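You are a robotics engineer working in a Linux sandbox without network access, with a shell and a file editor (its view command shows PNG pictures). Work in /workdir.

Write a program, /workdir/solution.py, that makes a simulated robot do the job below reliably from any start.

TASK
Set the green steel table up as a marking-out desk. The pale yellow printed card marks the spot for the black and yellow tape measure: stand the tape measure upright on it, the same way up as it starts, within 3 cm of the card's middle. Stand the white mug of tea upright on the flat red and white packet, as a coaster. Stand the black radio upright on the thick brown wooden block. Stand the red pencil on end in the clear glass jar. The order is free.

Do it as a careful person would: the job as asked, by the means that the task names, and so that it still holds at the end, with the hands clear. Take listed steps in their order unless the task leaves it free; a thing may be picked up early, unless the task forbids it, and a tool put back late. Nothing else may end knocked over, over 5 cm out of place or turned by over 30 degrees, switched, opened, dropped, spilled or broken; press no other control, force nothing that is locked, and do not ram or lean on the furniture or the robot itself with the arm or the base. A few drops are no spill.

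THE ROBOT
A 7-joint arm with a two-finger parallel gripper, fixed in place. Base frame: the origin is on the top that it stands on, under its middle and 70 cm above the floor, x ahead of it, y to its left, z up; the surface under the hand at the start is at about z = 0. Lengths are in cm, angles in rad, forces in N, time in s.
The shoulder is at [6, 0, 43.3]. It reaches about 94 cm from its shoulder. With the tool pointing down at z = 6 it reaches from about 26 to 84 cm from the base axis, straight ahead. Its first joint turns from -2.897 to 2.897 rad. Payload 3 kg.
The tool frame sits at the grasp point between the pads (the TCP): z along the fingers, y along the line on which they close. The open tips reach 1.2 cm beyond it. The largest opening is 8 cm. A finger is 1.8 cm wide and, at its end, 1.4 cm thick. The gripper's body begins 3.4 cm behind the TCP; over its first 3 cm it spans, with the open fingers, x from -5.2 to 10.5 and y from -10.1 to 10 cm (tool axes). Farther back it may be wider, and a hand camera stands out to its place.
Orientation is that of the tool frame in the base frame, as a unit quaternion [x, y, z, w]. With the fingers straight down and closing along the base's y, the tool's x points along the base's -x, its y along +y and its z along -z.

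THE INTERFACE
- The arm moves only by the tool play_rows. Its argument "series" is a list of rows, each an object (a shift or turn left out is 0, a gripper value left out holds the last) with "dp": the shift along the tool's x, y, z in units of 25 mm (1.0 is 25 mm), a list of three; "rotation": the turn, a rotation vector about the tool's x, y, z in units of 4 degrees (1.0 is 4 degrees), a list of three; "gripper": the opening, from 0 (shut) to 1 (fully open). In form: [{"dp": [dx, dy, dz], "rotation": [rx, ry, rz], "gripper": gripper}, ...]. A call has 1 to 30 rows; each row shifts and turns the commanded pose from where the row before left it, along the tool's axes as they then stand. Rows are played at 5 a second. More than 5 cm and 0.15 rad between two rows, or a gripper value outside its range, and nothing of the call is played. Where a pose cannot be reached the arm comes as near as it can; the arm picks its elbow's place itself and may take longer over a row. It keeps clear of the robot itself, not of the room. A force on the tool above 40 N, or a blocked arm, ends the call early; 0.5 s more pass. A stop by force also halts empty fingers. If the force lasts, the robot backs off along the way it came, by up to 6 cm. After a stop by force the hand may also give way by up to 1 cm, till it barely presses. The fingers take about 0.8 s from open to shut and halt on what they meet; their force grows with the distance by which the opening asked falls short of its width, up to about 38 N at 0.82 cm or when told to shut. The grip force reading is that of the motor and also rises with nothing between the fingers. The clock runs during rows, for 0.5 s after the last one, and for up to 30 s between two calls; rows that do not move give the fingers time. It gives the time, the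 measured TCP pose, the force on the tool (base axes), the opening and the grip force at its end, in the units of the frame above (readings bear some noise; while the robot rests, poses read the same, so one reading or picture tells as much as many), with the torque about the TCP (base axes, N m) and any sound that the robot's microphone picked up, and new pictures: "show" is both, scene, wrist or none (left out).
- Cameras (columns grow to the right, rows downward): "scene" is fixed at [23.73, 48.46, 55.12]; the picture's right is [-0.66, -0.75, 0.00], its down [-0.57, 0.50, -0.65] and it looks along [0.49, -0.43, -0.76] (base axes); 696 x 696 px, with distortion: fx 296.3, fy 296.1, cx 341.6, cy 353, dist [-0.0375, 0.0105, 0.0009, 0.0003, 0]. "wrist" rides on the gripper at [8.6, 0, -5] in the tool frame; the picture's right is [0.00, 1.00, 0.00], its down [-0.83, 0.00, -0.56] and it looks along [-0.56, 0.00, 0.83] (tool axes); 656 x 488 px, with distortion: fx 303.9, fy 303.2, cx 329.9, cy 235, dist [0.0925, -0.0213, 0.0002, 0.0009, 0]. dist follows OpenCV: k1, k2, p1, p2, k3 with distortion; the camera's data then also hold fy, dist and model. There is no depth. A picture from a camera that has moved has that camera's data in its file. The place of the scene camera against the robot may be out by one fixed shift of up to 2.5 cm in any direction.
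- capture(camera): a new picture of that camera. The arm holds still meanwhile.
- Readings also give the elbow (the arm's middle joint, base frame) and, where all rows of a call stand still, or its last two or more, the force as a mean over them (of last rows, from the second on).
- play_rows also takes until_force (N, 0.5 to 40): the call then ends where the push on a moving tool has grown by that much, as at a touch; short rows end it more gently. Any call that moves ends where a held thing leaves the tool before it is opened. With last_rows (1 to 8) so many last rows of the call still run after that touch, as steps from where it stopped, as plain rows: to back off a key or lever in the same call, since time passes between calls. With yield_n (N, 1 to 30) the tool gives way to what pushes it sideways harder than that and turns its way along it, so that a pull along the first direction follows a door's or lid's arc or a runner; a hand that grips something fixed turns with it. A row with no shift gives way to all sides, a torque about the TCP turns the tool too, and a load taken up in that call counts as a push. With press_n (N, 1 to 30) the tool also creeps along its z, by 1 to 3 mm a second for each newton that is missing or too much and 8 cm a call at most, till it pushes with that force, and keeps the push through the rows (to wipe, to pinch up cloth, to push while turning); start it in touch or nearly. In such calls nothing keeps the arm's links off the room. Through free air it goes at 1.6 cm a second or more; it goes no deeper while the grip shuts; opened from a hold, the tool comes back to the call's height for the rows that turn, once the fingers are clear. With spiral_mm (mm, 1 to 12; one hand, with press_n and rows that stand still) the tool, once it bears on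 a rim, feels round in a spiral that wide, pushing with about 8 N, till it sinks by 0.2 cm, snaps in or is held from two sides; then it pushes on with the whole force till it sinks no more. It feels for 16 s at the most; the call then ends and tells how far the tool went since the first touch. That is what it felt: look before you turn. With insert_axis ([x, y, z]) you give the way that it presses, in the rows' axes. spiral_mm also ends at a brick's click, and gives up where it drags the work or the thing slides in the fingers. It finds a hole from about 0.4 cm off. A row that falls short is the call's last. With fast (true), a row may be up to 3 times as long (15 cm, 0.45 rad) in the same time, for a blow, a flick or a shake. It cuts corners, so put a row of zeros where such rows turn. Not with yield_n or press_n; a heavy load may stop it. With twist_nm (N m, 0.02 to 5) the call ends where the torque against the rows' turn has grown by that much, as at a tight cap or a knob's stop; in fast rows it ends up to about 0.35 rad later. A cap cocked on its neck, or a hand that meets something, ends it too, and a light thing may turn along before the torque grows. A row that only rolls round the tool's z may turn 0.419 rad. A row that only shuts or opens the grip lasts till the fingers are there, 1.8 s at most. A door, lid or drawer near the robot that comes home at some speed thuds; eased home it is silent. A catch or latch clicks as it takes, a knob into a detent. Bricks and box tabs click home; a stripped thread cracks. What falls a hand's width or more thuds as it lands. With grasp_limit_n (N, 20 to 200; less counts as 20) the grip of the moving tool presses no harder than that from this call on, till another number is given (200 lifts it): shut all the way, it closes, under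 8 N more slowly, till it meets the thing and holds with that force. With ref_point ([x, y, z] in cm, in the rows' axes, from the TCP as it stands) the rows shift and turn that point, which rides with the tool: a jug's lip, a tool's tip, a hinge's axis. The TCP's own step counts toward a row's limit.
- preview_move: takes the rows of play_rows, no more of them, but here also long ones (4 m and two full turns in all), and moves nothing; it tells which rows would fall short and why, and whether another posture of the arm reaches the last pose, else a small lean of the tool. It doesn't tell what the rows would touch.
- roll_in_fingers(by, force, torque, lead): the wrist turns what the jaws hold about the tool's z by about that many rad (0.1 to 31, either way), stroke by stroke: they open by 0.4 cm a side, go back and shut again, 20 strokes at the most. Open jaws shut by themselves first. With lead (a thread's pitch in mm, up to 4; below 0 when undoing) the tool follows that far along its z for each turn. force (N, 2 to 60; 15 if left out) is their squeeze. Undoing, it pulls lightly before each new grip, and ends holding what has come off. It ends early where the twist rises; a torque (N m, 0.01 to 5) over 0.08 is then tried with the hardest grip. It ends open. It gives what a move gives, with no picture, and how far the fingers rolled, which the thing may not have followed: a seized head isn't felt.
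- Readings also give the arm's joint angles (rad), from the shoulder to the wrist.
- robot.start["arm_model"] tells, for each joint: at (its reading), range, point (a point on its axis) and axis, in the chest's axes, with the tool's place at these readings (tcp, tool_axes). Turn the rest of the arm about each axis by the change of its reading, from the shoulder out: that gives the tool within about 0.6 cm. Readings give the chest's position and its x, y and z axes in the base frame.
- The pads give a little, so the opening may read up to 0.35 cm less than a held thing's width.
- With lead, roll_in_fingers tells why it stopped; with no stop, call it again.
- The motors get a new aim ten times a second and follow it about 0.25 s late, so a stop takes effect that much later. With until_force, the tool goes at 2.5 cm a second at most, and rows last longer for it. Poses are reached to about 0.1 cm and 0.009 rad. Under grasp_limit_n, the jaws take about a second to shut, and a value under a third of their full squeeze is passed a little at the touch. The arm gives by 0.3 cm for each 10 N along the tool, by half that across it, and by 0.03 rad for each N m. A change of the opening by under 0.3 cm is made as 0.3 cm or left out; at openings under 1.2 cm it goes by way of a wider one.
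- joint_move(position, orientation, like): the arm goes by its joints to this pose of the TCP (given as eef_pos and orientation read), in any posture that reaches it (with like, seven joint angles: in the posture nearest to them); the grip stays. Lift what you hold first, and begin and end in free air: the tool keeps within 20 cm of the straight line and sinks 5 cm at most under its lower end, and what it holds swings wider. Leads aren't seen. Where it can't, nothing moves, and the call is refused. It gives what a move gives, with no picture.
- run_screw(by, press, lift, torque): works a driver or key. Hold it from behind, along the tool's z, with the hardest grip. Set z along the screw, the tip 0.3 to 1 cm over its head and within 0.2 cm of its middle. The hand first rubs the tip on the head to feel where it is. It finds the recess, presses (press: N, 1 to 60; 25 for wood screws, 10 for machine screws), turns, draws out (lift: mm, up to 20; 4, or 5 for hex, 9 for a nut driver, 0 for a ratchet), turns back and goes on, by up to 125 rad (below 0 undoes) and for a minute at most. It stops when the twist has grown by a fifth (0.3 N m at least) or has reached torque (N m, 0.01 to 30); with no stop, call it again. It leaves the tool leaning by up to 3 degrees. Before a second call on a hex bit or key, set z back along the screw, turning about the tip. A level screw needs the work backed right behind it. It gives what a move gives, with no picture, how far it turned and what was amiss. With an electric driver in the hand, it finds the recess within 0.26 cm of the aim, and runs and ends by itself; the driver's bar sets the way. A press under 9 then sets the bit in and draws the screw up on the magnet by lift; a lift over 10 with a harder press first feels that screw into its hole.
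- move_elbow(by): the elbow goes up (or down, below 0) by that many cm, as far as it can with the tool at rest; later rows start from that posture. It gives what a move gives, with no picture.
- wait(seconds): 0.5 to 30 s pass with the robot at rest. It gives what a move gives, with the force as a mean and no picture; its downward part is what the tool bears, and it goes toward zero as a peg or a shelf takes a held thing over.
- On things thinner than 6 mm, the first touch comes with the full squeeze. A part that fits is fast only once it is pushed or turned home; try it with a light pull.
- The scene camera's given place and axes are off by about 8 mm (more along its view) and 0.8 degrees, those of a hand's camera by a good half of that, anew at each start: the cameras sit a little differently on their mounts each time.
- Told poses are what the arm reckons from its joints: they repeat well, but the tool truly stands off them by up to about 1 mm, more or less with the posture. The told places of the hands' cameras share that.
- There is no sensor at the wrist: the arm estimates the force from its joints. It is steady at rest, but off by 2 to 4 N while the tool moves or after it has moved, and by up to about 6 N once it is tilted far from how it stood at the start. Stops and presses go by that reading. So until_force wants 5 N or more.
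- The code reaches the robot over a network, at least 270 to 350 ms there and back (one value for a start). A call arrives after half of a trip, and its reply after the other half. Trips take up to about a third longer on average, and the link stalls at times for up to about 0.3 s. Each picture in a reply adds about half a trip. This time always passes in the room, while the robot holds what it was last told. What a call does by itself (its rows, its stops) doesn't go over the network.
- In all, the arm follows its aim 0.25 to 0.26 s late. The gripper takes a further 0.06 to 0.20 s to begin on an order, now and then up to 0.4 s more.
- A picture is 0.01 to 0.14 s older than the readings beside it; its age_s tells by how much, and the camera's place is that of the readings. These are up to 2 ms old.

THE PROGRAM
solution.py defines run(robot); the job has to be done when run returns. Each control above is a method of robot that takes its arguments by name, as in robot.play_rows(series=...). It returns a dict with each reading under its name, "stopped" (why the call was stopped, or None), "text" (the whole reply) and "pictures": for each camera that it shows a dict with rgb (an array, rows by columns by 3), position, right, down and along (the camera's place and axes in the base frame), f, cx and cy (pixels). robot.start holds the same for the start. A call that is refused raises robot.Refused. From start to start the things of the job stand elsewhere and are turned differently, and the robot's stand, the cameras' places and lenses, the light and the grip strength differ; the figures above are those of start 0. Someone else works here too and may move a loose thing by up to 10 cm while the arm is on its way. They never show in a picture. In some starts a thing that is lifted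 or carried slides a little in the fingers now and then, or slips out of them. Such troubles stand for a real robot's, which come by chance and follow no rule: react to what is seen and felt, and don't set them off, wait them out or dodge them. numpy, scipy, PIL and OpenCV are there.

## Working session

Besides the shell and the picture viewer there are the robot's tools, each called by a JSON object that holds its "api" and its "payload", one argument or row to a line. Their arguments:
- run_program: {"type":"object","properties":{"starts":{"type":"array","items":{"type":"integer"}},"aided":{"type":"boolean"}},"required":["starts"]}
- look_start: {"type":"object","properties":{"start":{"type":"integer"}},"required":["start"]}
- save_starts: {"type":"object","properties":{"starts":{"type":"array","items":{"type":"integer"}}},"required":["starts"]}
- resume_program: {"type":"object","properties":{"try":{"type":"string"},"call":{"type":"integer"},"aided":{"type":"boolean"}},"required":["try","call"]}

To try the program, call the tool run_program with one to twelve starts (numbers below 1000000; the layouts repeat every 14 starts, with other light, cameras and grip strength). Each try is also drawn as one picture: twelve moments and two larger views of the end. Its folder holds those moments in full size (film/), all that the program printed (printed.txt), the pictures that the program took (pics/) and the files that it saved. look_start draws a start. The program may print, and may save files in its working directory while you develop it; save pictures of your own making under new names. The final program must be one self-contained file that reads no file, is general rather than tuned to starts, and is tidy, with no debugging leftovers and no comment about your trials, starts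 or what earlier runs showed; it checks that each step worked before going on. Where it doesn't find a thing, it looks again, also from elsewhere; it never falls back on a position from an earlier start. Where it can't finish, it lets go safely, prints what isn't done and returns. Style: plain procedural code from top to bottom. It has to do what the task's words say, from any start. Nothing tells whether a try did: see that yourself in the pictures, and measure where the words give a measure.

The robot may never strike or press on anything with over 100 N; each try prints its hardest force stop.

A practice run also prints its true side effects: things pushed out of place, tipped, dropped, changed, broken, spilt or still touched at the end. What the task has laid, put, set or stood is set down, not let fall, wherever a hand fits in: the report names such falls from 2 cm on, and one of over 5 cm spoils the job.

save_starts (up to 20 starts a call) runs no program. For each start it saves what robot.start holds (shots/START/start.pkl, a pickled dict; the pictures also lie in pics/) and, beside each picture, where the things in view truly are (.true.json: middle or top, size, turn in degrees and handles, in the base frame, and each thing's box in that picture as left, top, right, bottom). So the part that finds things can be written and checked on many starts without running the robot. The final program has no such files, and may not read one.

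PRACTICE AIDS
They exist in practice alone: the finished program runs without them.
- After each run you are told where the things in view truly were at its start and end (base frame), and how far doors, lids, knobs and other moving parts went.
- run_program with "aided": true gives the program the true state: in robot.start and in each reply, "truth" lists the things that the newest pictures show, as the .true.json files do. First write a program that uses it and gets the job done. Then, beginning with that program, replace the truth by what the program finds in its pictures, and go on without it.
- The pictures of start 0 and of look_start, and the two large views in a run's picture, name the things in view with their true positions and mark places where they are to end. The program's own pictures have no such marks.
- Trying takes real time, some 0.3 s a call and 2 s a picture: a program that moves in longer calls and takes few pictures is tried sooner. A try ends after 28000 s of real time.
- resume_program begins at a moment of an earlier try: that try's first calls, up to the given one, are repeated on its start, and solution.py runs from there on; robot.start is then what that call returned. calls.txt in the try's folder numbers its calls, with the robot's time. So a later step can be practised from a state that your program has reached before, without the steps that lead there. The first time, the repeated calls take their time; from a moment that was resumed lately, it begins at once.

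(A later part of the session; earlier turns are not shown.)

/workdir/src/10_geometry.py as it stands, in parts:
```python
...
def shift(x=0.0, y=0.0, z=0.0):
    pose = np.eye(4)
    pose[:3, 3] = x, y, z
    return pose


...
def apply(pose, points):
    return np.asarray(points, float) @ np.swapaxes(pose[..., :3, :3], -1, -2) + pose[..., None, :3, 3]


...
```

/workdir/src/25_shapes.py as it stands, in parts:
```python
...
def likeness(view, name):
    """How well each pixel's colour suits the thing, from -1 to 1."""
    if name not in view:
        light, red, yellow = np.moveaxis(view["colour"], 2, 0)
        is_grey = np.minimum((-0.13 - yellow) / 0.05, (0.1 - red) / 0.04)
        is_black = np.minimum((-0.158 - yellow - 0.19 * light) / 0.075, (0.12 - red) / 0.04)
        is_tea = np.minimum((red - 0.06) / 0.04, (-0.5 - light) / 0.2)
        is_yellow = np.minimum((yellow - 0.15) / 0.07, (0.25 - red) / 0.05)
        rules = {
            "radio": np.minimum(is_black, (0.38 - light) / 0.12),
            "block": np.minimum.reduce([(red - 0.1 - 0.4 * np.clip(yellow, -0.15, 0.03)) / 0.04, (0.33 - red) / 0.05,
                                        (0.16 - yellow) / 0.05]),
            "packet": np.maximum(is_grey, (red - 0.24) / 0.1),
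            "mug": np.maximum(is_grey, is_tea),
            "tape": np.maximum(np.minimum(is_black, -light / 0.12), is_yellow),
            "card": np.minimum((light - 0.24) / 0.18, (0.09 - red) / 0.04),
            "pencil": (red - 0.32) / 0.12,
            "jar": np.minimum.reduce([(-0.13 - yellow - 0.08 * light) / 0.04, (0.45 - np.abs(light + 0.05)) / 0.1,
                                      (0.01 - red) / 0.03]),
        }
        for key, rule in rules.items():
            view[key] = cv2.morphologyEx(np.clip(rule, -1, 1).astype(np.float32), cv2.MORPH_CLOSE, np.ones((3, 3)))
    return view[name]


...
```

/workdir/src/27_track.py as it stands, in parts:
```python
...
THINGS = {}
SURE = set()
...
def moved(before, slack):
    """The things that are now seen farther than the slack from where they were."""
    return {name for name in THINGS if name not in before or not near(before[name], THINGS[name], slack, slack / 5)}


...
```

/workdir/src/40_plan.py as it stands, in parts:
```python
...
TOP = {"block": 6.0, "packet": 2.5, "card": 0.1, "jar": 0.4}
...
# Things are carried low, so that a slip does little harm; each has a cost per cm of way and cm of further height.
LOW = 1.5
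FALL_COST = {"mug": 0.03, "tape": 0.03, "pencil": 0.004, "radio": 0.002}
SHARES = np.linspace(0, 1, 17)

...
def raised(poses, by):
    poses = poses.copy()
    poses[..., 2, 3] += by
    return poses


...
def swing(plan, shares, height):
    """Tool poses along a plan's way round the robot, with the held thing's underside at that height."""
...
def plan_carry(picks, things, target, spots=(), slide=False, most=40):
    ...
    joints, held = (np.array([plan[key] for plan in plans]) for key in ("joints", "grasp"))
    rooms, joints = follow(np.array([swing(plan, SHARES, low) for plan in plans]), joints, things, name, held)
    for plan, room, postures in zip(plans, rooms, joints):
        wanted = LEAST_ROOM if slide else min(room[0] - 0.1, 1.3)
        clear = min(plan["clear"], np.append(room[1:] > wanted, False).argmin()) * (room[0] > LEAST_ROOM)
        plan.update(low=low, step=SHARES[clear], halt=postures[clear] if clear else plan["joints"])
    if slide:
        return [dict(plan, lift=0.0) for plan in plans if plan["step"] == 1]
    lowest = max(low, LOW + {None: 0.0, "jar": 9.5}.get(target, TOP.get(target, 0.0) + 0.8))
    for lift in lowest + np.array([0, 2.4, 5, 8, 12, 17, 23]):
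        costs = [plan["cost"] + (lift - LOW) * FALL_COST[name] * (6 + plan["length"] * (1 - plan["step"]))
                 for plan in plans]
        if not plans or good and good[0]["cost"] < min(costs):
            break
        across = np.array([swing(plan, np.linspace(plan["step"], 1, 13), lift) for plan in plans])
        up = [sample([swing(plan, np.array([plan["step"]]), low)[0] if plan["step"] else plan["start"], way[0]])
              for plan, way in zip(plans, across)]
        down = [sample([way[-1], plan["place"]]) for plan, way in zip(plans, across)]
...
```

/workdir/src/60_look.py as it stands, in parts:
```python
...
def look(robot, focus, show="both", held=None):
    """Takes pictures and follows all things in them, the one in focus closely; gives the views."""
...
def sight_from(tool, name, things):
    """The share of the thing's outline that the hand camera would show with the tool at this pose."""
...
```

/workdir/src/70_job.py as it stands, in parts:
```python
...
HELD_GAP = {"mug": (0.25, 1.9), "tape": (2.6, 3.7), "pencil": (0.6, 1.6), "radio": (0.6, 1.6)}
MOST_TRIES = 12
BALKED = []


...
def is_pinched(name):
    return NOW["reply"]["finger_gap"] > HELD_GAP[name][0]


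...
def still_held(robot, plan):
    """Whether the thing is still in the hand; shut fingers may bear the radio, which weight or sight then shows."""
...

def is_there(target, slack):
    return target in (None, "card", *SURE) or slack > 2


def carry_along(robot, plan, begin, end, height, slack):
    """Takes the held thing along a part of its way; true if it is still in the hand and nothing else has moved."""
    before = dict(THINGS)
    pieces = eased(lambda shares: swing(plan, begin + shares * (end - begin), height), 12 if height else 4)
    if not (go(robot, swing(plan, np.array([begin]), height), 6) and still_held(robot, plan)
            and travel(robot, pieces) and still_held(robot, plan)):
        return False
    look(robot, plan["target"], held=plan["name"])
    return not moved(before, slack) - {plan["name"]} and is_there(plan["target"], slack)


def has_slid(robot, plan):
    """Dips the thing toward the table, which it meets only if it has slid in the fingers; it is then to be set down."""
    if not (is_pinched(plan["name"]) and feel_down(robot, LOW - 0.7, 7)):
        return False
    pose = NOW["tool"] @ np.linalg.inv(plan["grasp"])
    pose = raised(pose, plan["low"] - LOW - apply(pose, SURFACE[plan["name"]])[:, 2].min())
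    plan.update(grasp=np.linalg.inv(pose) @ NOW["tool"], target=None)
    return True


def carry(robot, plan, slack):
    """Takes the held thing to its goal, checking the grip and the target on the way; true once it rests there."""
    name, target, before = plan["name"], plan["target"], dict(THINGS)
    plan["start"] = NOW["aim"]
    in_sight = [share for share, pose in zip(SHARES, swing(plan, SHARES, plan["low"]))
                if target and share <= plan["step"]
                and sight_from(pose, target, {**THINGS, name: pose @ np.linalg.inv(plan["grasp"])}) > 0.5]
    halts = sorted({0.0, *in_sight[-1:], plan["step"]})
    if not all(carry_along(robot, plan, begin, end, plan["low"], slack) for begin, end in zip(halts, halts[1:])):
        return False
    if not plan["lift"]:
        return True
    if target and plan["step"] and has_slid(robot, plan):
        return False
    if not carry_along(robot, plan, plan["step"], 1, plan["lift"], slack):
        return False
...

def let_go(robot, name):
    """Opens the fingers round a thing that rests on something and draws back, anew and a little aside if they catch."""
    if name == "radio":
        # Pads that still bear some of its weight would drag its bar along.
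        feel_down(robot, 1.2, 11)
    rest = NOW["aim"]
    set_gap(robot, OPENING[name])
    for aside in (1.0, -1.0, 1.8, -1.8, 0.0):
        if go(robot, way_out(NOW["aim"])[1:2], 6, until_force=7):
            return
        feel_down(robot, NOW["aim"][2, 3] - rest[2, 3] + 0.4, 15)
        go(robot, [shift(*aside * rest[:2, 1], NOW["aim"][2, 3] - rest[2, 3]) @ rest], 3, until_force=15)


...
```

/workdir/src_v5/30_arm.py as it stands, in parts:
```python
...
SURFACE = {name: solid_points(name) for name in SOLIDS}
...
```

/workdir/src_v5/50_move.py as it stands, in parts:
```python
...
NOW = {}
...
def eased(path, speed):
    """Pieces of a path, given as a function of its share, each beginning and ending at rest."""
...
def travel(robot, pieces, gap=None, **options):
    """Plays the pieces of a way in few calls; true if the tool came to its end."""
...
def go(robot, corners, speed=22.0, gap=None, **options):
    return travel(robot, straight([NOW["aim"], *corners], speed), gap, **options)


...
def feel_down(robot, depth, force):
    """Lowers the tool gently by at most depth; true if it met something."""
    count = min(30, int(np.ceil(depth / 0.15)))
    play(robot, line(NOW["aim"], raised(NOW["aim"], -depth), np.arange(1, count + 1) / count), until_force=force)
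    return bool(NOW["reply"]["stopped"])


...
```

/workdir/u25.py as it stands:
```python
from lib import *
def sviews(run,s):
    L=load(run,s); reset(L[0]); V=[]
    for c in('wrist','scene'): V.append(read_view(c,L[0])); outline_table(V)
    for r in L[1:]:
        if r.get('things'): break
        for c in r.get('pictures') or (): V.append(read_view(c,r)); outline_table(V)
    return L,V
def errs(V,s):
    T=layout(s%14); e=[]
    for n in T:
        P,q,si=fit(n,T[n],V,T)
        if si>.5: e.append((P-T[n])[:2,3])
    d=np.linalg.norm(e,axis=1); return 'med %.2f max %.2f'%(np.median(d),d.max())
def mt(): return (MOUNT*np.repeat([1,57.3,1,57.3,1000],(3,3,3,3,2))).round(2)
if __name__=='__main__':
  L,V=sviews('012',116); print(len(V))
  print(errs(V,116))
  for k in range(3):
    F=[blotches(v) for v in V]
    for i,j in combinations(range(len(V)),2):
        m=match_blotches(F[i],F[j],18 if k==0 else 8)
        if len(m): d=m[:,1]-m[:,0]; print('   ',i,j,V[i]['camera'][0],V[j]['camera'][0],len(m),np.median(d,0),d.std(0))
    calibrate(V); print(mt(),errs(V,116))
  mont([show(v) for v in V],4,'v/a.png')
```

```bash
cd /workdir && grep -B22 -A24 -m1 SLID runs/026_start175/dev.txt | cut -c1-170; echo ......; grep -B8 -A14 -m1 SLID runs/014_start138/dev.txt | cut -c1-170
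```

```text
   #40 joint 0  t115 [71.23, -9.71, 40.0] F [-0.6, 0.8, -1.2] gap 3.6 q [-0.1, 0.3, -0.0, 1.7, -0.2, 1.1, -1.7]
   #41 play_ 1 both t116 [71.24, -9.7, 40.02] F [-0.4, 1.1, -1.3] gap 3.6 q [-0.1, 0.3, -0.0, 1.7, -0.2, 1.1, -1.7]
  track radio sure q0.84 s1.80 (88.8 6.1 6.0 y130)
JOB radio try 1 in_place True cpu 60
   #42 joint 0  t137 [55.35, 24.66, 40.02] F [1.7, 0.3, -1.5] gap 3.6 q [0.5, 0.2, 0.0, 1.9, -0.3, 1.3, -0.7]
PLAN pencil->jar c6.4 g[-4.7  0.   1.6] ax[ 0.34 -0.   -0.94] lift11 place(63.0 8.1 10.6 y-75)
   #44 play_ 13  t141 [54.9, 21.83, 10.58] F [1.1, -0.3, -0.7] gap 2.92 q [0.5, 0.6, -0.1, 2.0, -0.4, 0.7, -0.6]
   #45 play_ 1 both t142 [54.89, 21.85, 10.6] F [1.0, -0.4, -0.8] gap 2.92 q [0.5, 0.6, -0.1, 2.0, -0.4, 0.7, -0.6]
  track pencil sure q1.00 s2.00 (53.6 15.7 0.0 y-101)
   #46 play_ 8  t146 [54.64, 21.11, 5.76] F [0.7, 0.0, -0.3] gap 2.92 q [0.5, 0.8, -0.1, 2.0, -0.4, 0.6, -0.6]
   #47 play_ 1 both t146 [54.63, 21.12, 5.78] F [0.6, 0.3, -0.6] gap 2.92 q [0.5, 0.8, -0.1, 2.0, -0.4, 0.6, -0.6]
  track pencil sure q1.00 s2.00 (53.7 15.7 0.0 y-101)
   #48 play_ 7  t150 [54.51, 20.34, 1.64] F [0.7, 1.7, -1.6] gap 2.92 q [0.5, 0.9, -0.1, 2.0, -0.4, 0.6, -0.5]
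   #49 play_ 1 both t151 [54.51, 20.39, 1.65] F [0.4, 1.7, -1.6] gap 2.92 q [0.5, 0.9, -0.1, 2.0, -0.4, 0.6, -0.5]
  track pencil sure q1.00 s1.50 (53.6 15.7 0.0 y-101)
   #50 play_ 3  t153 [54.51, 20.39, 1.65] F [0.6, 1.7, -1.6] gap 1.22 q [0.5, 0.9, -0.1, 2.0, -0.4, 0.6, -0.5]
PICK pencil True
   #51 play_ 4  t155 [54.49, 20.4, 3.06] F [-0.6, -0.5, -1.7] gap 1.22 q [0.5, 0.8, -0.1, 2.0, -0.4, 0.6, -0.6]
   #52 play_ 19  t159 [55.85, 12.38, 9.86] F [-0.3, 0.6, -0.4] gap 1.19 q [-0.7, 0.8, 0.7, 2.3, -0.3, 0.2, -1.5]
   #53 play_ 1 both t160 [55.84, 12.39, 9.86] F [-0.3, 0.7, -0.3] gap 1.19 q [-0.7, 0.8, 0.7, 2.3, -0.3, 0.2, -1.5]
  track jar sure q1.25 s0.70 (62.7 9.5 0.0 y0)
   #54 play_ 6  t163 [55.79, 12.38, 9.74] F [0.6, -1.1, 2.0] gap 1.19 q [-0.7, 0.8, 0.7, 2.3, -0.3, 0.2, -1.5] stopped in row 5: the force on the tool changed by as much 
SLID
CARRY pencil->None False dz -0.90
ANEW None len8
   #55 play_ 4  t165 [55.86, 12.36, 11.19] F [1.6, -0.3, 0.4] gap 1.19 q [-0.7, 0.8, 0.7, 2.3, -0.2, 0.3, -1.5]
   #56 play_ 12  t168 [50.74, 12.11, 7.21] F [1.7, -0.9, 0.3] gap 1.19 q [0.1, 0.6, 0.1, 2.4, -0.5, 0.2, -0.9]
   #57 play_ 1 both t169 [50.74, 12.1, 7.22] F [1.8, -0.9, 0.2] gap 1.19 q [0.1, 0.6, 0.1, 2.4, -0.5, 0.2, -0.9]
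   #58 play_ 5  t172 [50.72, 12.07, 9.55] F [-0.8, -1.3, -1.6] gap 1.19 q [0.1, 0.5, 0.1, 2.4, -0.5, 0.2, -1.0]
   #59 play_ 8  t174 [47.71, 11.81, 6.45] F [0.2, 1.0, -1.0] gap 1.19 q [0.5, 0.6, -0.2, 2.4, -0.7, 0.3, -0.6]
   #60 play_ 1 both t175 [47.71, 11.82, 6.46] F [0.3, 1.0, -0.9] gap 1.19 q [0.5, 0.6, -0.2, 2.4, -0.7, 0.3, -0.6]
   #61 play_ 3  t177 [47.71, 11.86, 4.74] F [1.3, 0.2, 0.2] gap 1.19 q [0.5, 0.7, -0.2, 2.4, -0.7, 0.3, -0.6]
   #62 play_ 24  t182 [47.72, 11.89, 1.94] F [0.4, 0.2, 1.0] gap 1.15 q [0.5, 0.7, -0.2, 2.3, -0.7, 0.3, -0.5] stopped in row 22: the force on the tool changed by as much
   #63 play_ 1 both t183 [47.72, 11.88, 1.94] F [0.2, -0.1, 0.8] gap 1.15 q [0.5, 0.7, -0.2, 2.3, -0.7, 0.3, -0.5]
CARRY pencil->None True dz -0.64
   #64 play_ 3  t185 [47.72, 11.88, 1.94] F [0.5, 0.0, 0.2] gap 2.88 q [0.5, 0.7, -0.2, 2.3, -0.7, 0.3, -0.5]
   #65 play_ 7  t188 [47.7, 12.61, 6.05] F [0.8, 0.7, -0.6] gap 2.88 q [0.5, 0.6, -0.2, 2.4, -0.7, 0.3, -0.6]
   #66 play_ 18  t193 [47.44, 16.22, 39.97] F [-0.7, 1.5, -1.2] gap 2.88 q [0.5, -0.2, -0.0, 2.4, -0.3, 1.2, -0.9]
   #67 joint 0  t195 [47.52, 6.07, 40.0] F [1.4, 0.1, -0.6] gap 2.88 q [0.2, -0.2, -0.0, 2.4, -0.0, 1.2, 0.0]
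   #68 play_ 1 both t196 [47.52, 6.1, 39.99] F [1.5, 0.0, -0.6] gap 2.88 q [0.2, -0.2, -0.0, 2.4, -0.0, 1.2, 0.0]
  track pencil sure q1.00 s2.00 (47.9 6.9 0.0 y-88)
JOB pencil try 1 in_place False cpu 81
   #69 joint 0  t217 [48.1, -1.12, 40.01] F [-0.5, 0.7, -0.5] gap 2.88 q [-0.1, -0.3, -0.0, 2.5, 0.3, 1.0, -1.9]
PLAN pencil->jar c3.7 g[4.7 0.  1.6] ax[-0.26  0.   -0.97] lift11 place(63.0 10.6 10.6 y-105)
   #71 play_ 13  t221 [48.13, 1.03, 10.52] F [1.0, -1.2, 0.9] gap 2.88 q [-0.1, 0.4, 0.1, 2.5, 0.8, 0.3, -2.4]
   #72 play_ 1 both t222 [48.11, 1.04, 10.54] F [0.7, -1.3, 0.9] gap 2.88 q [-0.1, 0.4, 0.1, 2.5, 0.8, 0.3, -2.4]
  track pencil sure q1.00 s1.00 (47.9 7.3 0.0 y-88)
......
  track radio sure q0.98 s0.84 (29.1 9.5 0.0 y4)
   #27 play_ 3  t115 [30.58, 9.32, 17.53] F [0.9, -0.4, 1.1] gap 1.09 q [0.3, -0.1, 0.0, 3.0, -0.2, 0.5, 0.6]
PICK radio True
   #28 play_ 4  t116 [30.62, 9.38, 19.05] F [1.5, 1.2, -9.9] gap 1.09 q [0.4, -0.1, 0.0, 3.0, -0.2, 0.5, 0.5]
   #29 play_ 22  t122 [54.64, 0.35, 19.06] F [0.4, 0.1, -10.5] gap 1.09 q [0.1, 0.3, -0.1, 2.3, -0.1, 0.8, 0.5]
   #30 play_ 1 both t123 [54.64, 0.36, 19.06] F [0.5, 0.1, -10.5] gap 1.09 q [0.1, 0.3, -0.1, 2.3, -0.1, 0.8, 0.5]
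  track block sure q0.98 s0.70 (67.2 12.9 0.0 y141)
   #31 play_ 6  t125 [54.67, 0.26, 18.62] F [1.7, 0.0, -9.4] gap 1.09 q [0.1, 0.4, -0.1, 2.3, -0.1, 0.8, 0.5] stopped in row 6: the force on the tool changed by as much a
SLID
CARRY radio->None False dz -4.95
ANEW None len4
   #32 play_ 4  t128 [54.53, 0.4, 20.13] F [1.3, -0.3, -10.2] gap 1.09 q [0.2, 0.3, -0.1, 2.3, -0.1, 0.8, 0.5]
   #33 play_ 4  t130 [50.61, 0.35, 20.11] F [1.7, -0.3, -10.9] gap 1.09 q [0.2, 0.2, -0.1, 2.4, -0.1, 0.7, 0.5]
   #34 play_ 1 both t131 [50.59, 0.35, 20.11] F [1.9, 0.1, -11.2] gap 1.09 q [0.2, 0.2, -0.1, 2.4, -0.1, 0.7, 0.5]
   #35 play_ 2  t132 [50.59, 0.35, 20.11] F [1.9, 0.0, -11.2] gap 1.09 q [0.2, 0.2, -0.1, 2.4, -0.1, 0.7, 0.5]
   #36 play_ 1 both t134 [50.59, 0.35, 20.11] F [2.0, 0.0, -11.3] gap 1.09 q [0.2, 0.2, -0.1, 2.4, -0.1, 0.7, 0.5]
   #37 play_ 19  t138 [50.75, 0.26, 18.56] F [1.0, 0.0, -10.2] gap 1.09 q [0.2, 0.3, -0.1, 2.4, -0.1, 0.7, 0.5] stopped in row 14: the force on the tool changed by as muc
   #38 play_ 1 both t139 [50.68, 0.41, 18.58] F [1.3, -0.4, -9.7] gap 1.09 q [0.2, 0.3, -0.1, 2.4, -0.1, 0.7, 0.5]
CARRY radio->None True dz -0.02
   #39 play_ 3  t141 [50.65, 0.39, 18.58] F [1.0, -0.1, 0.2] gap 1.9 q [0.2, 0.3, -0.1, 2.4, -0.1, 0.7, 0.5]
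   #40 play_ 2  t142 [50.65, 0.39, 18.58] F [1.2, -0.2, 0.3] gap 1.9 q [0.2, 0.3, -0.1, 2.4, -0.1, 0.7, 0.5]
   #41 play_ 3  t144 [50.65, 0.39, 18.58] F [1.1, -0.2, 0.3] gap 3.59 q [0.2, 0.3, -0.1, 2.4, -0.1, 0.7, 0.5]
   #42 play_ 7  t146 [51.15, 0.55, 22.79] F [1.6, -0.2, -0.7] gap 3.59 q [0.2, 0.2, -0.1, 2.4, -0.1, 0.8, 0.5]
```

```bash
cd /workdir && rm -rf src_v6 && cp -r src src_v6 && cat src/x_slide.py && python3 - <<'E'
import re
p='src/70_job.py'; s=open(p).read()
a=s.index('def is_there(target, slack):'); b=s.index('def let_go(robot, name):')
new='''def is_there(target, slack):
    return target in (None, "card", *SURE) or slack > 2


def is_unchanged(robot, plan, slack):
    """Looks round with the thing in the hand; true if its target is there and nothing else has moved."""
    before = dict(THINGS)
    look(robot, plan["target"], held=plan["name"])
    return not moved(before, slack) - {plan["name"]} and is_there(plan["target"], slack)


def carry_along(robot, plan, begin, end, height, climb=0.0):
    """Takes the held thing along a part of its way, climbing by so much to the height; true if it is still held."""
    def way(shares):
        return swing(plan, begin + shares * (end - begin), height - climb * (1 - shares))

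    first = way(np.zeros(1))
    guard = {"until_force": 8} if first[0, 2, 3] < NOW["aim"][2, 3] - 0.2 else {}
    return (go(robot, first, 6, **guard) and still_held(robot, plan)
            and travel(robot, eased(way, 12 if height else 4)) and still_held(robot, plan))


def has_slid(robot, plan, depth, level):
    """Dips the thing toward that level, which it meets only if it has slid in the fingers; notes its new hold."""
    if not (is_pinched(plan["name"]) and feel_down(robot, depth, 7)):
        return False
    pose = NOW["tool"] @ np.linalg.inv(plan["grasp"])
    pose = raised(pose, level - apply(pose, SURFACE[plan["name"]])[:, 2].min())
    plan["grasp"] = np.linalg.inv(pose) @ NOW["tool"]
    plan["place"] = plan["goal"] @ plan["grasp"]
    return True


def cross_over(robot, plan):
    """Takes the thing over its goal; one that may slide down goes in rising hops, so that it drags nothing along."""
    if not (plan["target"] and plan["name"] in ("mug", "tape")):
        return carry_along(robot, plan, plan["step"], 1, plan["lift"])
    halts = np.linspace(plan["step"], 1, 2 + int(plan["length"] * (1 - plan["step"]) / 4))
    for begin, end in zip(halts, halts[1:]):
        if begin > plan["step"]:
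            has_slid(robot, plan, HOP, plan["lift"] - HEADROOM)
        if not carry_along(robot, plan, begin, end, plan["lift"], HOP):
            return False
    return True


def carry(robot, plan, slack):
    """Takes the held thing to its goal, checking the grip and the target on the way; true once it rests there."""
    name, target, before = plan["name"], plan["target"], dict(THINGS)
    plan["start"] = NOW["aim"]
    in_sight = [share for share, pose in zip(SHARES, swing(plan, SHARES, plan["low"]))
                if target and share <= plan["step"]
                and sight_from(pose, target, {**THINGS, name: pose @ np.linalg.inv(plan["grasp"])}) > 0.5]
    halts = sorted({0.0, *in_sight[-1:], plan["step"]})
    for begin, end in zip(halts, halts[1:]):
        if not (carry_along(robot, plan, begin, end, plan["low"]) and is_unchanged(robot, plan, slack)):
            return False
    if not plan["lift"]:
        return True
    if target and plan["step"] and has_slid(robot, plan, LOW - 0.7, plan["low"] - LOW):
        plan["target"] = None
        return False
    if not (cross_over(robot, plan) and is_unchanged(robot, plan, slack)):
        return False
    offset = shift(*(THINGS[target] - before[target])[:3, 3]) if target else np.eye(4)
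    place, over = offset @ plan["place"], offset @ NOW["aim"]
    if not go(robot, [over, raised(place, min(HEADROOM + 0.2, over[2, 3] - place[2, 3]))], 8, until_force=8):
        return False
    if not (feel_down(robot, NOW["aim"][2, 3] - place[2, 3] + HEADROOM, 7) and (name == "radio" or is_pinched(name))):
        SURE.discard(target)
        return False
    THINGS[name] = NOW["tool"] @ np.linalg.inv(plan["grasp"])
    look(robot, target, held=name)
    return target not in moved(before, 1.5) and (target != "jar" or is_there(target, slack))


'''
s=s[:a]+new+s[b:]
s=s.replace('MOST_TRIES = 12\n','MOST_TRIES = 12\nHOP = 1.2\n')
open(p,'w').write(s)
p='src/40_plan.py'; s=open(p).read()
s=s.replace('LOW = 1.5\n','LOW = 1.5\nHEADROOM = 2.3\n')
old='''    lowest = max(low, LOW + {None: 0.0, "jar": 9.5}.get(target, TOP.get(target, 0.0) + 0.8))
'''
assert old in s
s=s.replace(old,'''    lowest = max(low, HEADROOM + (8.7 if target == "jar" else TOP[target])) if target else low
''')
open(p,'w').write(s)
p='src/25_shapes.py'; s=open(p).read()
old='''            "pencil": (red - 0.32) / 0.12,
'''
assert old in s
s=s.replace(old,'''            "pencil": np.maximum((red - 0.32) / 0.12, is_glossy_red),
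''')
s=s.replace('''        rules = {
''','''        is_glossy_red = np.minimum.reduce([(light - 0.12) / 0.06, (red - 0.145) / 0.035, (-0.02 - yellow) / 0.03])
        rules = {
''')
open(p,'w').write(s)
E
./mk.sh; cat lib.py | head -30; cat u60.py u61.py | head -60
```

```text
# dev scenario: force pencil slides
_pj=plan_job; _gc=grasp_choices
def run(robot):
    L=_Log(robot)
    try:
        load_arm(L.start); take_note(L.start, tool_pose(L.start)); survey(L)
        for lean in (0,33,-22,44):
            lean=np.radians(lean)
            for t in range(3):
                find(L,'pencil')
                edge = 1.2 * np.sin(lean) - 0.9 * np.sign(lean) * np.cos(lean)
                ch=[(shift(al)@turn(z=np.radians(yaw)+f)@shift(edge,0,.6+tip_depth(lean))@turn(y=lean)@DOWN,0.) for al in(-5.1,5.1) for f in (0,np.pi) for yaw in (20,40,60,80,100,120,140,160)]
                picks=next(filter(None,plan_picks('pencil',THINGS,ch,8)),[])
                P=[p for p in plan_carry(picks,THINGS,None,free_spots('pencil',THINGS,(0.,)),True,80) if p['length']>6]
                plan=choose_plan(L,P)
                if plan and pick_up(L,plan,1.2):
                    dprint('from',_p(THINGS['pencil']),'goal',_p(plan['goal']))
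                    carry(L,plan,1.2); let_go(L,plan); THINGS['pencil']=plan['goal']; SURE.clear(); find(L,'pencil'); break
    except Exception: dprint(_tb.format_exc()); raise
    finally: _pk.dump(L.log,open('log.pkl','wb')); _pk.dump((MOUNT,TABLE,THINGS),open('state.pkl','wb'))
1595 ../solution.py
# loads the parts into one namespace (dev)
import time,pickle,os,sys,glob,json
from data import load
from devlib import truth_things,layout,NAMES
from mont import mont
for _f in sorted(glob.glob('/workdir/src/[0-8]*.py')): exec(compile(open(_f).read(),_f,'exec'))
def reset(start):
    load_arm(start); TABLE['outline']=np.array(start['eef_pos'][:2])+ring(18,0,8)[:,:2]
    MOUNT[:]=0; TABLE.update(wrist=np.array([4.8,.07,.3,1.]),scene=np.array([4.8,.07,.3,1.]),clutter=np.full((1,1),50.))
def show(view,table=(4.8,.0,.25)):
    c=view['colour']+np.float32(table)
    M=np.linalg.inv(np.float32([[1 / 3, 1, 0.5], [1 / 3, -1, 0.5], [1 / 3, 0, -1]]))
    return np.ascontiguousarray(np.clip(np.exp(c@M)-8,0,255).astype(np.uint8)[...,::-1])
RUNS=(1,2,3,5,6,7,8,9,10,11,12,13)

def survey_views(L):
    R=[r for r in L if r.get('pictures')]; V=[]
    for k,r in enumerate(R[:5]):
        for cam in ('wrist','scene') if k in (0,1,4) else ('wrist',):
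            V.append(read_view(cam,r)); outline_table(V)
    return R,V
np.set_printoptions(suppress=True,linewidth=220,precision=2)
def dataset(s):
    D=pickle.load(open(f'/workdir/ds/{s}.pkl','rb')); MOUNT[:12]=D[0]['mount']; TABLE['outline']=D[-1]['outline']
    for d in D: d['view']['colour']=d['view']['colour'].astype(np.float32)
    return D
def draw(view,T,im=None,col=(255,0,255),k=1):
    im=show(view) if im is None else im
    P=projection(view)
    if k!=1: im=cv2.resize(im,None,fx=k,fy=k,interpolation=cv2.INTER_CUBIC)
from u25 import *
import re
JAR={1:(35,-13.2),2:(64.7,45.9),3:(55.6,35.3),6:(61.3,39.2),11:(39,-23)}
runs=[re.search(r'(\d+)_start(\d+)',f).groups() for p in ('007','01[1-49]','02?') for f in sorted(glob.glob('runs/%s_start*/dev.txt'%p))]
R=[]
for run,s in runs[int(sys.argv[1])::2]:
    s=int(s); L,V=sviews(run,s); M,T0,_=pickle.load(open(f'runs/{run}_start{s}/state.pkl','rb'))
    MOUNT[:]=np.r_[M['wrist'],M['scene'],0,0] if isinstance(M,dict) else M
    V=V[:12]; outline_table(V); T=layout(s%14); known={}; o=[]
    if s%14 in JAR: T.setdefault('jar',shift(*JAR[s%14]))
    for n in BODY:
        if n not in T: o.append('   -        '); continue
        fits=[fit(n,p,V,known) for p in candidates(n,V,known,0.0)]
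        right=[f for f in fits if err(n,f[0],T[n])[0]<1.5]
        wrong=[f for f in fits if err(n,f[0],T[n])[0]>3 and f[2]>.55]
        t=fit(n,T[n],V,known); known[n]=T[n]
        R.append((s,n,bool(right),t[1],t[2],[(f[1],f[2],f[0][:2,3]) for f in wrong]))
pickle.dump(R,open('v/t%s.pkl'%sys.argv[1],'wb'))
from lib import *
R=pickle.load(open('v/t0.pkl','rb'))+pickle.load(open('v/t1.pkl','rb'))
for n in BODY:
    r=[x for x in R if x[1]==n]
    print(n,len(r),'missed',[x[0] for x in r if not x[2]],'lowest',[(x[0],round(float(x[3]),2),round(x[4],1)) for x in sorted(r,key=lambda x:x[3])[:5]],'least sight',round(min(x[4] for x in r),1))
    w=sorted([(round(float(f[0]),2),round(f[1],1),x[0],f[2].round().tolist(),round(float(x[3]),2)) for x in r for f in x[5]],reverse=True)
    print('    false',w[:7])
for n in BODY: print(n,[round(float(np.hypot(T[n][0,3]-6,T[n][1,3]))) for T in map(layout,range(14)) if n in T])
```

```bash
cd /workdir && (OMP_NUM_THREADS=1 python3 u72.py 0 > v/o0.txt & OMP_NUM_THREADS=1 python3 u72.py 1 > v/o1.txt; wait); cat v/o0.txt v/o1.txt | cut -c1-22 | tr '\n' ';'; echo; (OMP_NUM_THREADS=1 python3 u60.py 0 & OMP_NUM_THREADS=1 python3 u60.py 1; wait); python3 u61.py | head -16 | cut -c1-420
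```

```text
013 122 46 q0.98 glare;014 136 59 q1.00 glare;019 149 26 q0.98 glare;026 165 19 q0.98 glare;013 130 26 q0.96 glare;014 128 25 q1.00 glare;014 135 19 q0.96 glare;019 150 43 q1.00 glare;019 158 19 q0.98 glare;020 152 26 q0.96 glare;020 164 43 q0.96 glare;026 170 25 q1.00 glare;026 172 19 q0.98 glare;026 176 26 q0.99 glare;027 178 43 q1.00 glare;027 180 19 q0.96 glare;027 184 25 q1.00 glare;027 186 19 q0.96 glare;
radio 81 missed [] lowest [(5, 0.71, 3.9), (187, 0.77, 5.2), (104, 0.77, 6.7), (182, 0.78, 6.5), (117, 0.78, 3.8)] least sight 3.2
    false [(0.56, 5.9, 153, [32.0, -6.0], 0.92), (0.56, 5.7, 8, [37.0, 10.0], 0.9), (0.55, 5.5, 181, [32.0, -6.0], 0.88), (0.55, 4.0, 111, [32.0, -6.0], 0.89), (0.54, 4.2, 167, [32.0, -6.0], 0.92), (0.53, 5.1, 153, [28.0, -6.0], 0.92), (0.52, 6.4, 136, [40.0, 1.0], 0.92)]
block 81 missed [] lowest [(126, 0.96, 5.9), (187, 0.97, 5.1), (154, 0.97, 6.2), (117, 0.97, 5.2), (182, 0.97, 6.0)] least sight 4.5
    false [(0.59, 7.3, 114, [48.0, 57.0], 1.0), (0.58, 5.7, 145, [50.0, 75.0], 0.99), (0.56, 7.0, 129, [43.0, 57.0], 1.0), (0.56, 5.6, 175, [90.0, 6.0], 0.99), (0.56, 5.6, 7, [91.0, 5.0], 0.99), (0.55, 6.7, 115, [43.0, 57.0], 1.0), (0.55, 6.5, 154, [89.0, 17.0], 0.97)]
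packet 81 missed [] lowest [(159, 0.91, 8.8), (126, 0.93, 8.1), (104, 0.93, 8.5), (149, 0.93, 7.2), (113, 0.93, 7.8)] least sight 5.9
    false [(0.38, 5.3, 135, [65.0, -65.0], 0.97), (0.36, 6.0, 107, [65.0, -65.0], 0.98), (0.35, 6.0, 121, [66.0, -65.0], 0.99), (0.34, 6.6, 151, [69.0, -57.0], 0.97), (0.32, 8.2, 181, [63.0, -40.0], 0.95), (0.32, 1.7, 175, [-20.0, 64.0], 0.97), (0.32, 1.7, 161, [-20.0, 64.0], 0.99)]
mug 81 missed [] lowest [(159, 0.73, 6.9), (126, 0.77, 6.2), (131, 0.78, 5.2), (5, 0.79, 4.8), (173, 0.8, 6.0)] least sight 4.5
    false [(0.57, 1.4, 188, [1.0, -48.0], 0.96), (0.56, 1.2, 157, [-1.0, -50.0], 0.93), (0.55, 1.5, 184, [3.0, -47.0], 0.87), (0.55, 1.5, 170, [3.0, -47.0], 0.87), (0.54, 1.4, 146, [1.0, -48.0], 0.96), (0.53, 1.6, 2, [3.0, -47.0], 0.81), (0.5, 1.2, 115, [-1.0, -50.0], 0.89)]
tape 81 missed [] lowest [(156, 0.74, 4.6), (158, 0.75, 6.0), (177, 0.76, 7.0), (125, 0.76, 7.5), (163, 0.77, 7.0)] least sight 1.7
    false [(0.51, 2.5, 146, [39.0, 23.0], 0.81), (0.5, 1.4, 181, [97.0, -74.0], 0.81), (0.49, 3.0, 172, [77.0, -82.0], 0.83), (0.47, 2.8, 2, [34.0, 17.0], 0.89), (0.45, 1.5, 109, [75.0, -83.0], 0.9), (0.45, 1.0, 188, [40.0, 26.0], 0.82), (0.43, 3.0, 164, [97.0, -73.0], 0.93)]
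card 81 missed [] lowest [(170, 1.22, 9.3), (179, 1.27, 5.9), (121, 1.27, 6.8), (151, 1.27, 5.6), (123, 1.27, 6.4)] least sight 5.3
    false [(1.06, 1.0, 170, [-11.0, -37.0], 1.22), (1.05, 1.0, 188, [-13.0, -39.0], 1.3), (1.05, 1.0, 184, [-11.0, -37.0], 1.3), (1.05, 1.0, 146, [-13.0, -39.0], 1.3), (1.05, 1.0, 118, [-13.0, -38.0], 1.3), (1.05, 1.0, 114, [-11.0, -37.0], 1.29), (1.03, 2.7, 188, [10.0, -62.0], 1.3)]
pencil 81 missed [] lowest [(126, 0.95, 7.6), (109, 0.96, 7.5), (123, 0.97, 8.0), (144, 0.98, 8.7), (182, 0.98, 7.5)] least sight 4.0
    false [(0.71, 6.6, 165, [52.0, -22.0], 0.99), (0.71, 5.8, 151, [52.0, -22.0], 1.0), (0.69, 6.9, 179, [52.0, -22.0], 1.0), (0.69, 6.7, 109, [52.0, -22.0], 0.96), (0.69, 6.6, 126, [52.0, 17.0], 0.95), (0.68, 6.4, 123, [52.0, -22.0], 0.97), (0.67, 6.3, 117, [23.0, 45.0], 0.99)]
jar 81 missed [] lowest [(183, 0.9, 8.0), (123, 0.92, 8.0), (118, 0.95, 6.9), (165, 0.95, 7.0), (113, 0.95, 8.0)] least sight 5.4
    false [(0.93, 0.7, 118, [78.0, -10.0], 0.95), (0.71, 1.0, 158, [53.0, -59.0], 1.12), (0.7, 2.6, 183, [29.0, 16.0], 0.9), (0.63, 1.6, 4, [53.0, -60.0], 1.19), (0.6, 0.9, 163, [48.0, -60.0], 1.1), (0.59, 1.4, 130, [53.0, -60.0], 1.22), (0.54, 0.7, 8, [43.0, -47.0], 1.16)]
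```

{"api": "run_program", "payload": {
  "starts": [178,181,189,190,191,192,193,194]
}}

```text
start 178: the program ran to its end; ended at 384 s after 148 calls; force stops 0; side effects: none; picture: runs/028_start178/film.png
truly, at the start (base frame, cm): tape measure middle [48.1, -31.5, 3.3], turned 0.0 degrees; job card middle [52.7, -60.4, 0.0], turned -66.0 degrees; mug middle [70.7, -49.1, 4.8], turned -144.0 degrees; disc packet middle [70.4, -31.1, 1.3], turned -129.0 degrees; radio middle [43.5, 0.2, 9.6], turned -15.0 degrees; timber offcut middle [77.5, 0.0, 3.0], turned 0.0 degrees; carpenter pencil middle [51.7, -21.5, 0.4], turned 73.0 degrees; brush jar top [66.7, -14.3, 0.4], turned -28.0 degrees; radio volume knob middle [47.2, -6.1, 5.6], turned to 0.0 degrees (shut 0.0, open 270.0); radio tuning knob middle [51.8, -7.3, 5.6], turned to 0.0 degrees (shut 0.0, open 270.0); brush jar middle [66.7, -14.3, 4.5], turned -28.0 degrees
truly, at the end (base frame, cm): tape measure middle [52.8, -60.4, 3.4], turned -21.0 degrees; job card middle [52.7, -60.4, 0.0], turned -66.0 degrees; mug middle [69.0, -32.3, 7.2], turned -131.0 degrees; disc packet middle [70.4, -31.1, 1.2], turned -129.0 degrees; radio middle [77.6, 0.5, 15.6], turned -1.0 degrees; timber offcut middle [77.5, 0.0, 3.0], turned 0.0 degrees; carpenter pencil middle [66.8, -14.1, 5.9], turned 65.0 degrees; brush jar top [66.7, -14.3, 0.4], turned -28.0 degrees; radio volume knob middle [82.8, -4.7, 11.6], turned to 0.0 degrees (shut 0.0, open 270.0); brush jar middle [66.7, -14.3, 4.5], turned -28.0 degrees; radio tuning knob middle [87.4, -4.8, 11.6], turned to 0.0 degrees (shut 0.0, open 270.0)
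truly, parts that move: radio volume knob turns from 0 (shut) to 270 (open) degrees: 0 at the start, 0 to 0 on the way, 0 at the end; radio tuning knob turns from 0 (shut) to 270 (open) degrees: 0 at the start, 0 to 0 on the way, 0 at the end

start 181: the program ran to its end; ended at 335 s after 122 calls; force stops 0; side effects: none; picture: runs/028_start181/film.png
truly, at the start (base frame, cm): tape measure middle [41.8, -64.8, 3.3], turned 0.0 degrees; job card middle [43.3, -54.8, 0.0], turned -62.0 degrees; mug middle [62.9, -62.5, 4.8], turned 155.0 degrees; disc packet middle [64.0, -43.1, 1.3], turned 23.0 degrees; radio middle [35.3, -6.3, 9.6], turned -4.0 degrees; timber offcut middle [71.7, 4.8, 3.0], turned 170.0 degrees; carpenter pencil middle [69.4, -29.8, 0.4], turned 34.0 degrees; brush jar top [47.4, -20.6, 0.4], turned 114.0 degrees; radio volume knob middle [40.1, -11.8, 5.6], turned to 0.0 degrees (shut 0.0, open 270.0); radio tuning knob middle [44.8, -12.1, 5.6], turned to 0.0 degrees (shut 0.0, open 270.0); brush jar middle [47.4, -20.6, 4.5], turned 114.0 degrees
truly, at the end (base frame, cm): tape measure middle [43.3, -54.9, 3.4], turned -2.0 degrees; job card middle [43.3, -54.8, 0.0], turned -62.0 degrees; mug middle [62.0, -43.2, 7.2], turned 173.0 degrees; disc packet middle [64.0, -43.1, 1.2], turned 23.0 degrees; radio middle [70.7, 5.8, 15.6], turned -10.0 degrees; timber offcut middle [71.7, 4.8, 3.0], turned 170.0 degrees; carpenter pencil middle [47.2, -20.4, 5.9], turned -75.0 degrees; brush jar top [47.4, -20.6, 0.4], turned 114.0 degrees; brush jar middle [47.4, -20.6, 4.5], turned 114.0 degrees
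truly, parts that move: radio volume knob turns from 0 (shut) to 270 (open) degrees: 0 at the start, 0 to 0 on the way, 0 at the end; radio tuning knob turns from 0 (shut) to 270 (open) degrees: 0 at the start, 0 to 0 on the way, 0 at the end

start 189: the program ran to its end; ended at 338 s after 127 calls; force stops 0; side effects: none; picture: runs/028_start189/film.png
truly, at the start (base frame, cm): tape measure middle [15.0, -26.5, 3.3], turned -45.0 degrees; job card middle [61.1, -15.1, 0.0], turned 168.0 degrees; mug middle [33.6, -37.9, 4.8], turned 117.0 degrees; disc packet middle [45.0, -24.3, 1.3], turned 77.0 degrees; radio middle [60.0, 32.3, 9.6], turned 128.0 degrees; timber offcut middle [88.2, 7.6, 3.0], turned -45.0 degrees; carpenter pencil middle [53.6, 15.7, 0.4], turned -101.0 degrees; brush jar top [62.6, 9.3, 0.4], turned -108.0 degrees
truly, at the end (base frame, cm): tape measure middle [60.9, -15.2, 3.4], turned -12.0 degrees; job card middle [61.1, -15.1, 0.0], turned 168.0 degrees; mug middle [43.4, -22.9, 7.2], turned 137.0 degrees; disc packet middle [45.0, -24.3, 1.2], turned 77.0 degrees; radio middle [88.8, 6.6, 15.6], turned 132.0 degrees; timber offcut middle [88.2, 7.6, 3.0], turned -45.0 degrees; carpenter pencil middle [62.5, 9.1, 5.9], turned 67.0 degrees; brush jar top [62.7, 9.3, 0.4], turned -108.0 degrees; brush jar middle [62.7, 9.3, 4.5], turned -108.0 degrees

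start 190: the program ran to its end; ended at 371 s after 129 calls; force stops 0; side effects: none; picture: runs/028_start190/film.png
truly, at the start (base frame, cm): tape measure middle [43.5, -46.8, 3.3], turned 0.0 degrees; job card middle [46.4, -33.1, 0.0], turned 154.0 degrees; mug middle [44.4, -57.1, 4.8], turned -3.0 degrees; disc packet middle [66.6, -54.9, 1.3], turned -130.0 degrees; radio middle [40.0, 7.6, 9.6], turned -41.0 degrees; timber offcut middle [69.6, 7.0, 3.0], turned 112.0 degrees; carpenter pencil middle [62.3, -35.7, 0.4], turned 45.0 degrees; brush jar top [56.2, -18.1, 0.4], turned -65.0 degrees; brush jar middle [56.2, -18.1, 4.5], turned -65.0 degrees; radio tuning knob middle [44.0, -2.8, 5.6], turned to 0.0 degrees (shut 0.0, open 270.0); radio volume knob middle [40.5, 0.3, 5.6], turned to 0.0 degrees (shut 0.0, open 270.0)
truly, at the end (base frame, cm): tape measure middle [46.4, -33.0, 3.4], turned 4.0 degrees; job card middle [46.4, -33.1, 0.0], turned 154.0 degrees; mug middle [67.9, -55.4, 7.2], turned -25.0 degrees; disc packet middle [66.6, -54.9, 1.2], turned -130.0 degrees; radio middle [70.3, 7.5, 15.6], turned -69.0 degrees; timber offcut middle [69.6, 7.0, 3.0], turned 112.0 degrees; carpenter pencil middle [56.1, -18.3, 5.9], turned 90.0 degrees; brush jar top [56.2, -18.1, 0.4], turned -65.0 degrees; radio tuning knob middle [69.1, -3.6, 11.6], turned to 0.0 degrees (shut 0.0, open 270.0); brush jar middle [56.2, -18.1, 4.5], turned -65.0 degrees; radio volume knob middle [67.4, 0.8, 11.6], turned to 0.0 degrees (shut 0.0, open 270.0)
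truly, parts that move: radio tuning knob turns from 0 (shut) to 270 (open) degrees: 0 at the start, 0 to 0 on the way, 0 at the end; radio volume knob turns from 0 (shut) to 270 (open) degrees: 0 at the start, 0 to 0 on the way, 0 at the end

start 191: the program ran to its end; ended at 337 s after 115 calls; force stops 0; side effects: none; picture: runs/028_start191/film.png
truly, at the start (base frame, cm): tape measure middle [47.5, -58.7, 3.3], turned 0.0 degrees; job card middle [48.0, -51.8, 0.0], turned 0.0 degrees; mug middle [62.2, -63.9, 4.8], turned -144.0 degrees; disc packet middle [73.2, -48.3, 1.3], turned -47.0 degrees; radio middle [40.6, 1.4, 9.6], turned -79.0 degrees; timber offcut middle [69.5, -15.7, 3.0], turned -74.0 degrees; carpenter pencil middle [46.5, -42.2, 0.4], turned 173.0 degrees; brush jar top [51.6, -25.2, 0.4], turned 55.0 degrees; radio tuning knob middle [37.5, -9.3, 5.6], turned to 0.0 degrees (shut 0.0, open 270.0); brush jar middle [51.6, -25.2, 4.5], turned 55.0 degrees; radio volume knob middle [36.6, -4.7, 5.6], turned to 0.0 degrees (shut 0.0, open 270.0)
truly, at the end (base frame, cm): tape measure middle [48.1, -51.8, 3.4], turned 0.0 degrees; job card middle [48.0, -51.8, 0.0], turned 0.0 degrees; mug middle [72.4, -49.4, 7.2], turned -130.0 degrees; disc packet middle [73.2, -48.3, 1.2], turned -47.0 degrees; radio middle [70.2, -15.4, 15.6], turned -74.0 degrees; timber offcut middle [69.5, -15.7, 3.0], turned -74.0 degrees; carpenter pencil middle [52.4, -24.5, 5.5], turned 42.0 degrees; brush jar top [51.6, -25.2, 0.4], turned 55.0 degrees; radio volume knob middle [66.7, -21.8, 11.6], turned to 0.0 degrees (shut 0.0, open 270.0); radio tuning knob middle [67.9, -26.3, 11.6], turned to 0.0 degrees (shut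 0.0, open 270.0); brush jar middle [51.6, -25.2, 4.5], turned 55.0 degrees
truly, parts that move: radio tuning knob turns from 0 (shut) to 270 (open) degrees: 0 at the start, 0 to 0 on the way, 0 at the end; radio volume knob turns from 0 (shut) to 270 (open) degrees: 0 at the start, 0 to 0 on the way, 0 at the end

start 192: the program ran to its end; ended at 371 s after 130 calls; force stops 0; side effects: none; picture: runs/028_start192/film.png
truly, at the start (base frame, cm): tape measure middle [48.1, -31.5, 3.3], turned 0.0 degrees; job card middle [52.7, -60.4, 0.0], turned -66.0 degrees; mug middle [70.7, -49.1, 4.8], turned -144.0 degrees; disc packet middle [70.4, -31.1, 1.3], turned -129.0 degrees; radio middle [43.5, 0.2, 9.6], turned -15.0 degrees; timber offcut middle [77.5, 0.0, 3.0], turned 0.0 degrees; carpenter pencil middle [51.7, -21.5, 0.4], turned 73.0 degrees; brush jar top [66.7, -14.3, 0.4], turned -28.0 degrees; radio volume knob middle [47.2, -6.1, 5.6], turned to 0.0 degrees (shut 0.0, open 270.0); radio tuning knob middle [51.8, -7.3, 5.6], turned to 0.0 degrees (shut 0.0, open 270.0); brush jar middle [66.7, -14.3, 4.5], turned -28.0 degrees
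truly, at the end (base frame, cm): tape measure middle [52.8, -60.4, 3.4], turned -21.0 degrees; job card middle [52.7, -60.4, 0.0], turned -66.0 degrees; mug middle [69.1, -32.4, 7.2], turned -128.0 degrees; disc packet middle [70.4, -31.1, 1.2], turned -129.0 degrees; radio middle [77.6, 0.6, 15.6], turned 0.0 degrees; timber offcut middle [77.5, 0.0, 3.0], turned 0.0 degrees; carpenter pencil middle [66.7, -14.2, 5.9], turned -104.0 degrees; brush jar top [66.7, -14.3, 0.4], turned -28.0 degrees; radio volume knob middle [82.8, -4.6, 11.6], turned to 0.0 degrees (shut 0.0, open 270.0); brush jar middle [66.7, -14.3, 4.5], turned -28.0 degrees; radio tuning knob middle [87.5, -4.6, 11.6], turned to 0.0 degrees (shut 0.0, open 270.0)
truly, parts that move: radio volume knob turns from 0 (shut) to 270 (open) degrees: 0 at the start, 0 to 0 on the way, 0 at the end; radio tuning knob turns from 0 (shut) to 270 (open) degrees: 0 at the start, 0 to 0 on the way, 0 at the end

start 193: the program ran to its end; ended at 325 s after 117 calls; force stops 0; side effects: none; picture: runs/028_start193/film.png
truly, at the start (base frame, cm): tape measure middle [42.3, -42.5, 3.3], turned 0.0 degrees; job card middle [45.0, -37.0, 0.0], turned 0.0 degrees; mug middle [65.7, -54.1, 4.8], turned 86.0 degrees; disc packet middle [62.6, -26.3, 1.3], turned 117.0 degrees; radio middle [35.4, 4.0, 9.6], turned 157.0 degrees; timber offcut middle [63.7, 12.7, 3.0], turned 81.0 degrees; carpenter pencil middle [50.6, -19.0, 0.4], turned -59.0 degrees; brush jar top [39.0, -23.0, 0.4], turned -125.0 degrees
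truly, at the end (base frame, cm): tape measure middle [45.0, -37.0, 3.4], turned 0.0 degrees; job card middle [45.0, -37.0, 0.0], turned 0.0 degrees; mug middle [62.1, -24.3, 7.2], turned 101.0 degrees; disc packet middle [62.6, -26.3, 1.2], turned 117.0 degrees; radio middle [64.5, 12.0, 15.6], turned -100.0 degrees; timber offcut middle [63.7, 12.7, 3.0], turned 81.0 degrees; carpenter pencil middle [39.0, -23.2, 5.9], turned -73.0 degrees; brush jar top [39.0, -23.0, 0.4], turned -125.0 degrees; radio volume knob middle [58.5, 7.8, 11.6], turned to 0.0 degrees (shut 0.0, open 270.0); radio tuning knob middle [57.7, 3.2, 11.6], turned to 0.0 degrees (shut 0.0, open 270.0)
truly, parts that move: radio volume knob turns from 0 (shut) to 270 (open) degrees: 0 at the start, 0 to 0 on the way, 0 at the end; radio tuning knob turns from 0 (shut) to 270 (open) degrees: 0 at the start, 0 to 0 on the way, 0 at the end

start 194: the program ran to its end; ended at 355 s after 129 calls; force stops 0; side effects: none; picture: runs/028_start194/film.png
truly, at the start (base frame, cm): tape measure middle [21.9, -62.7, 3.3], turned 0.0 degrees; job card middle [25.3, -38.1, 0.0], turned 64.0 degrees; mug middle [44.3, -63.2, 4.8], turned -38.0 degrees; disc packet middle [44.6, -45.4, 1.3], turned 41.0 degrees; radio middle [29.0, 9.3, 9.6], turned -178.0 degrees; timber offcut middle [67.0, 12.7, 3.0], turned -38.0 degrees; carpenter pencil middle [46.2, -15.7, 0.4], turned 177.0 degrees; brush jar top [67.1, -27.8, 0.4], turned 115.0 degrees
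truly, at the end (base frame, cm): tape measure middle [25.4, -38.1, 3.4], turned 19.0 degrees; job card middle [25.3, -38.1, 0.0], turned 64.0 degrees; mug middle [45.7, -45.8, 7.2], turned -23.0 degrees; disc packet middle [44.6, -45.4, 1.2], turned 41.0 degrees; radio middle [67.8, 11.8, 15.6], turned 145.0 degrees; timber offcut middle [67.0, 12.7, 3.0], turned -38.0 degrees; carpenter pencil middle [66.9, -27.6, 5.9], turned 138.0 degrees; brush jar top [67.1, -27.8, 0.4], turned 114.0 degrees; brush jar middle [67.1, -27.8, 4.5], turned 114.0 degrees
truly, parts that move: radio volume knob turns from 0 (shut) to 270 (open) degrees: 0 at the start, 0 to 0 on the way, 0 at the end; radio tuning knob turns from 0 (shut) to 270 (open) degrees: 0 at the start, 0 to 0 on the way, 0 at the end
```

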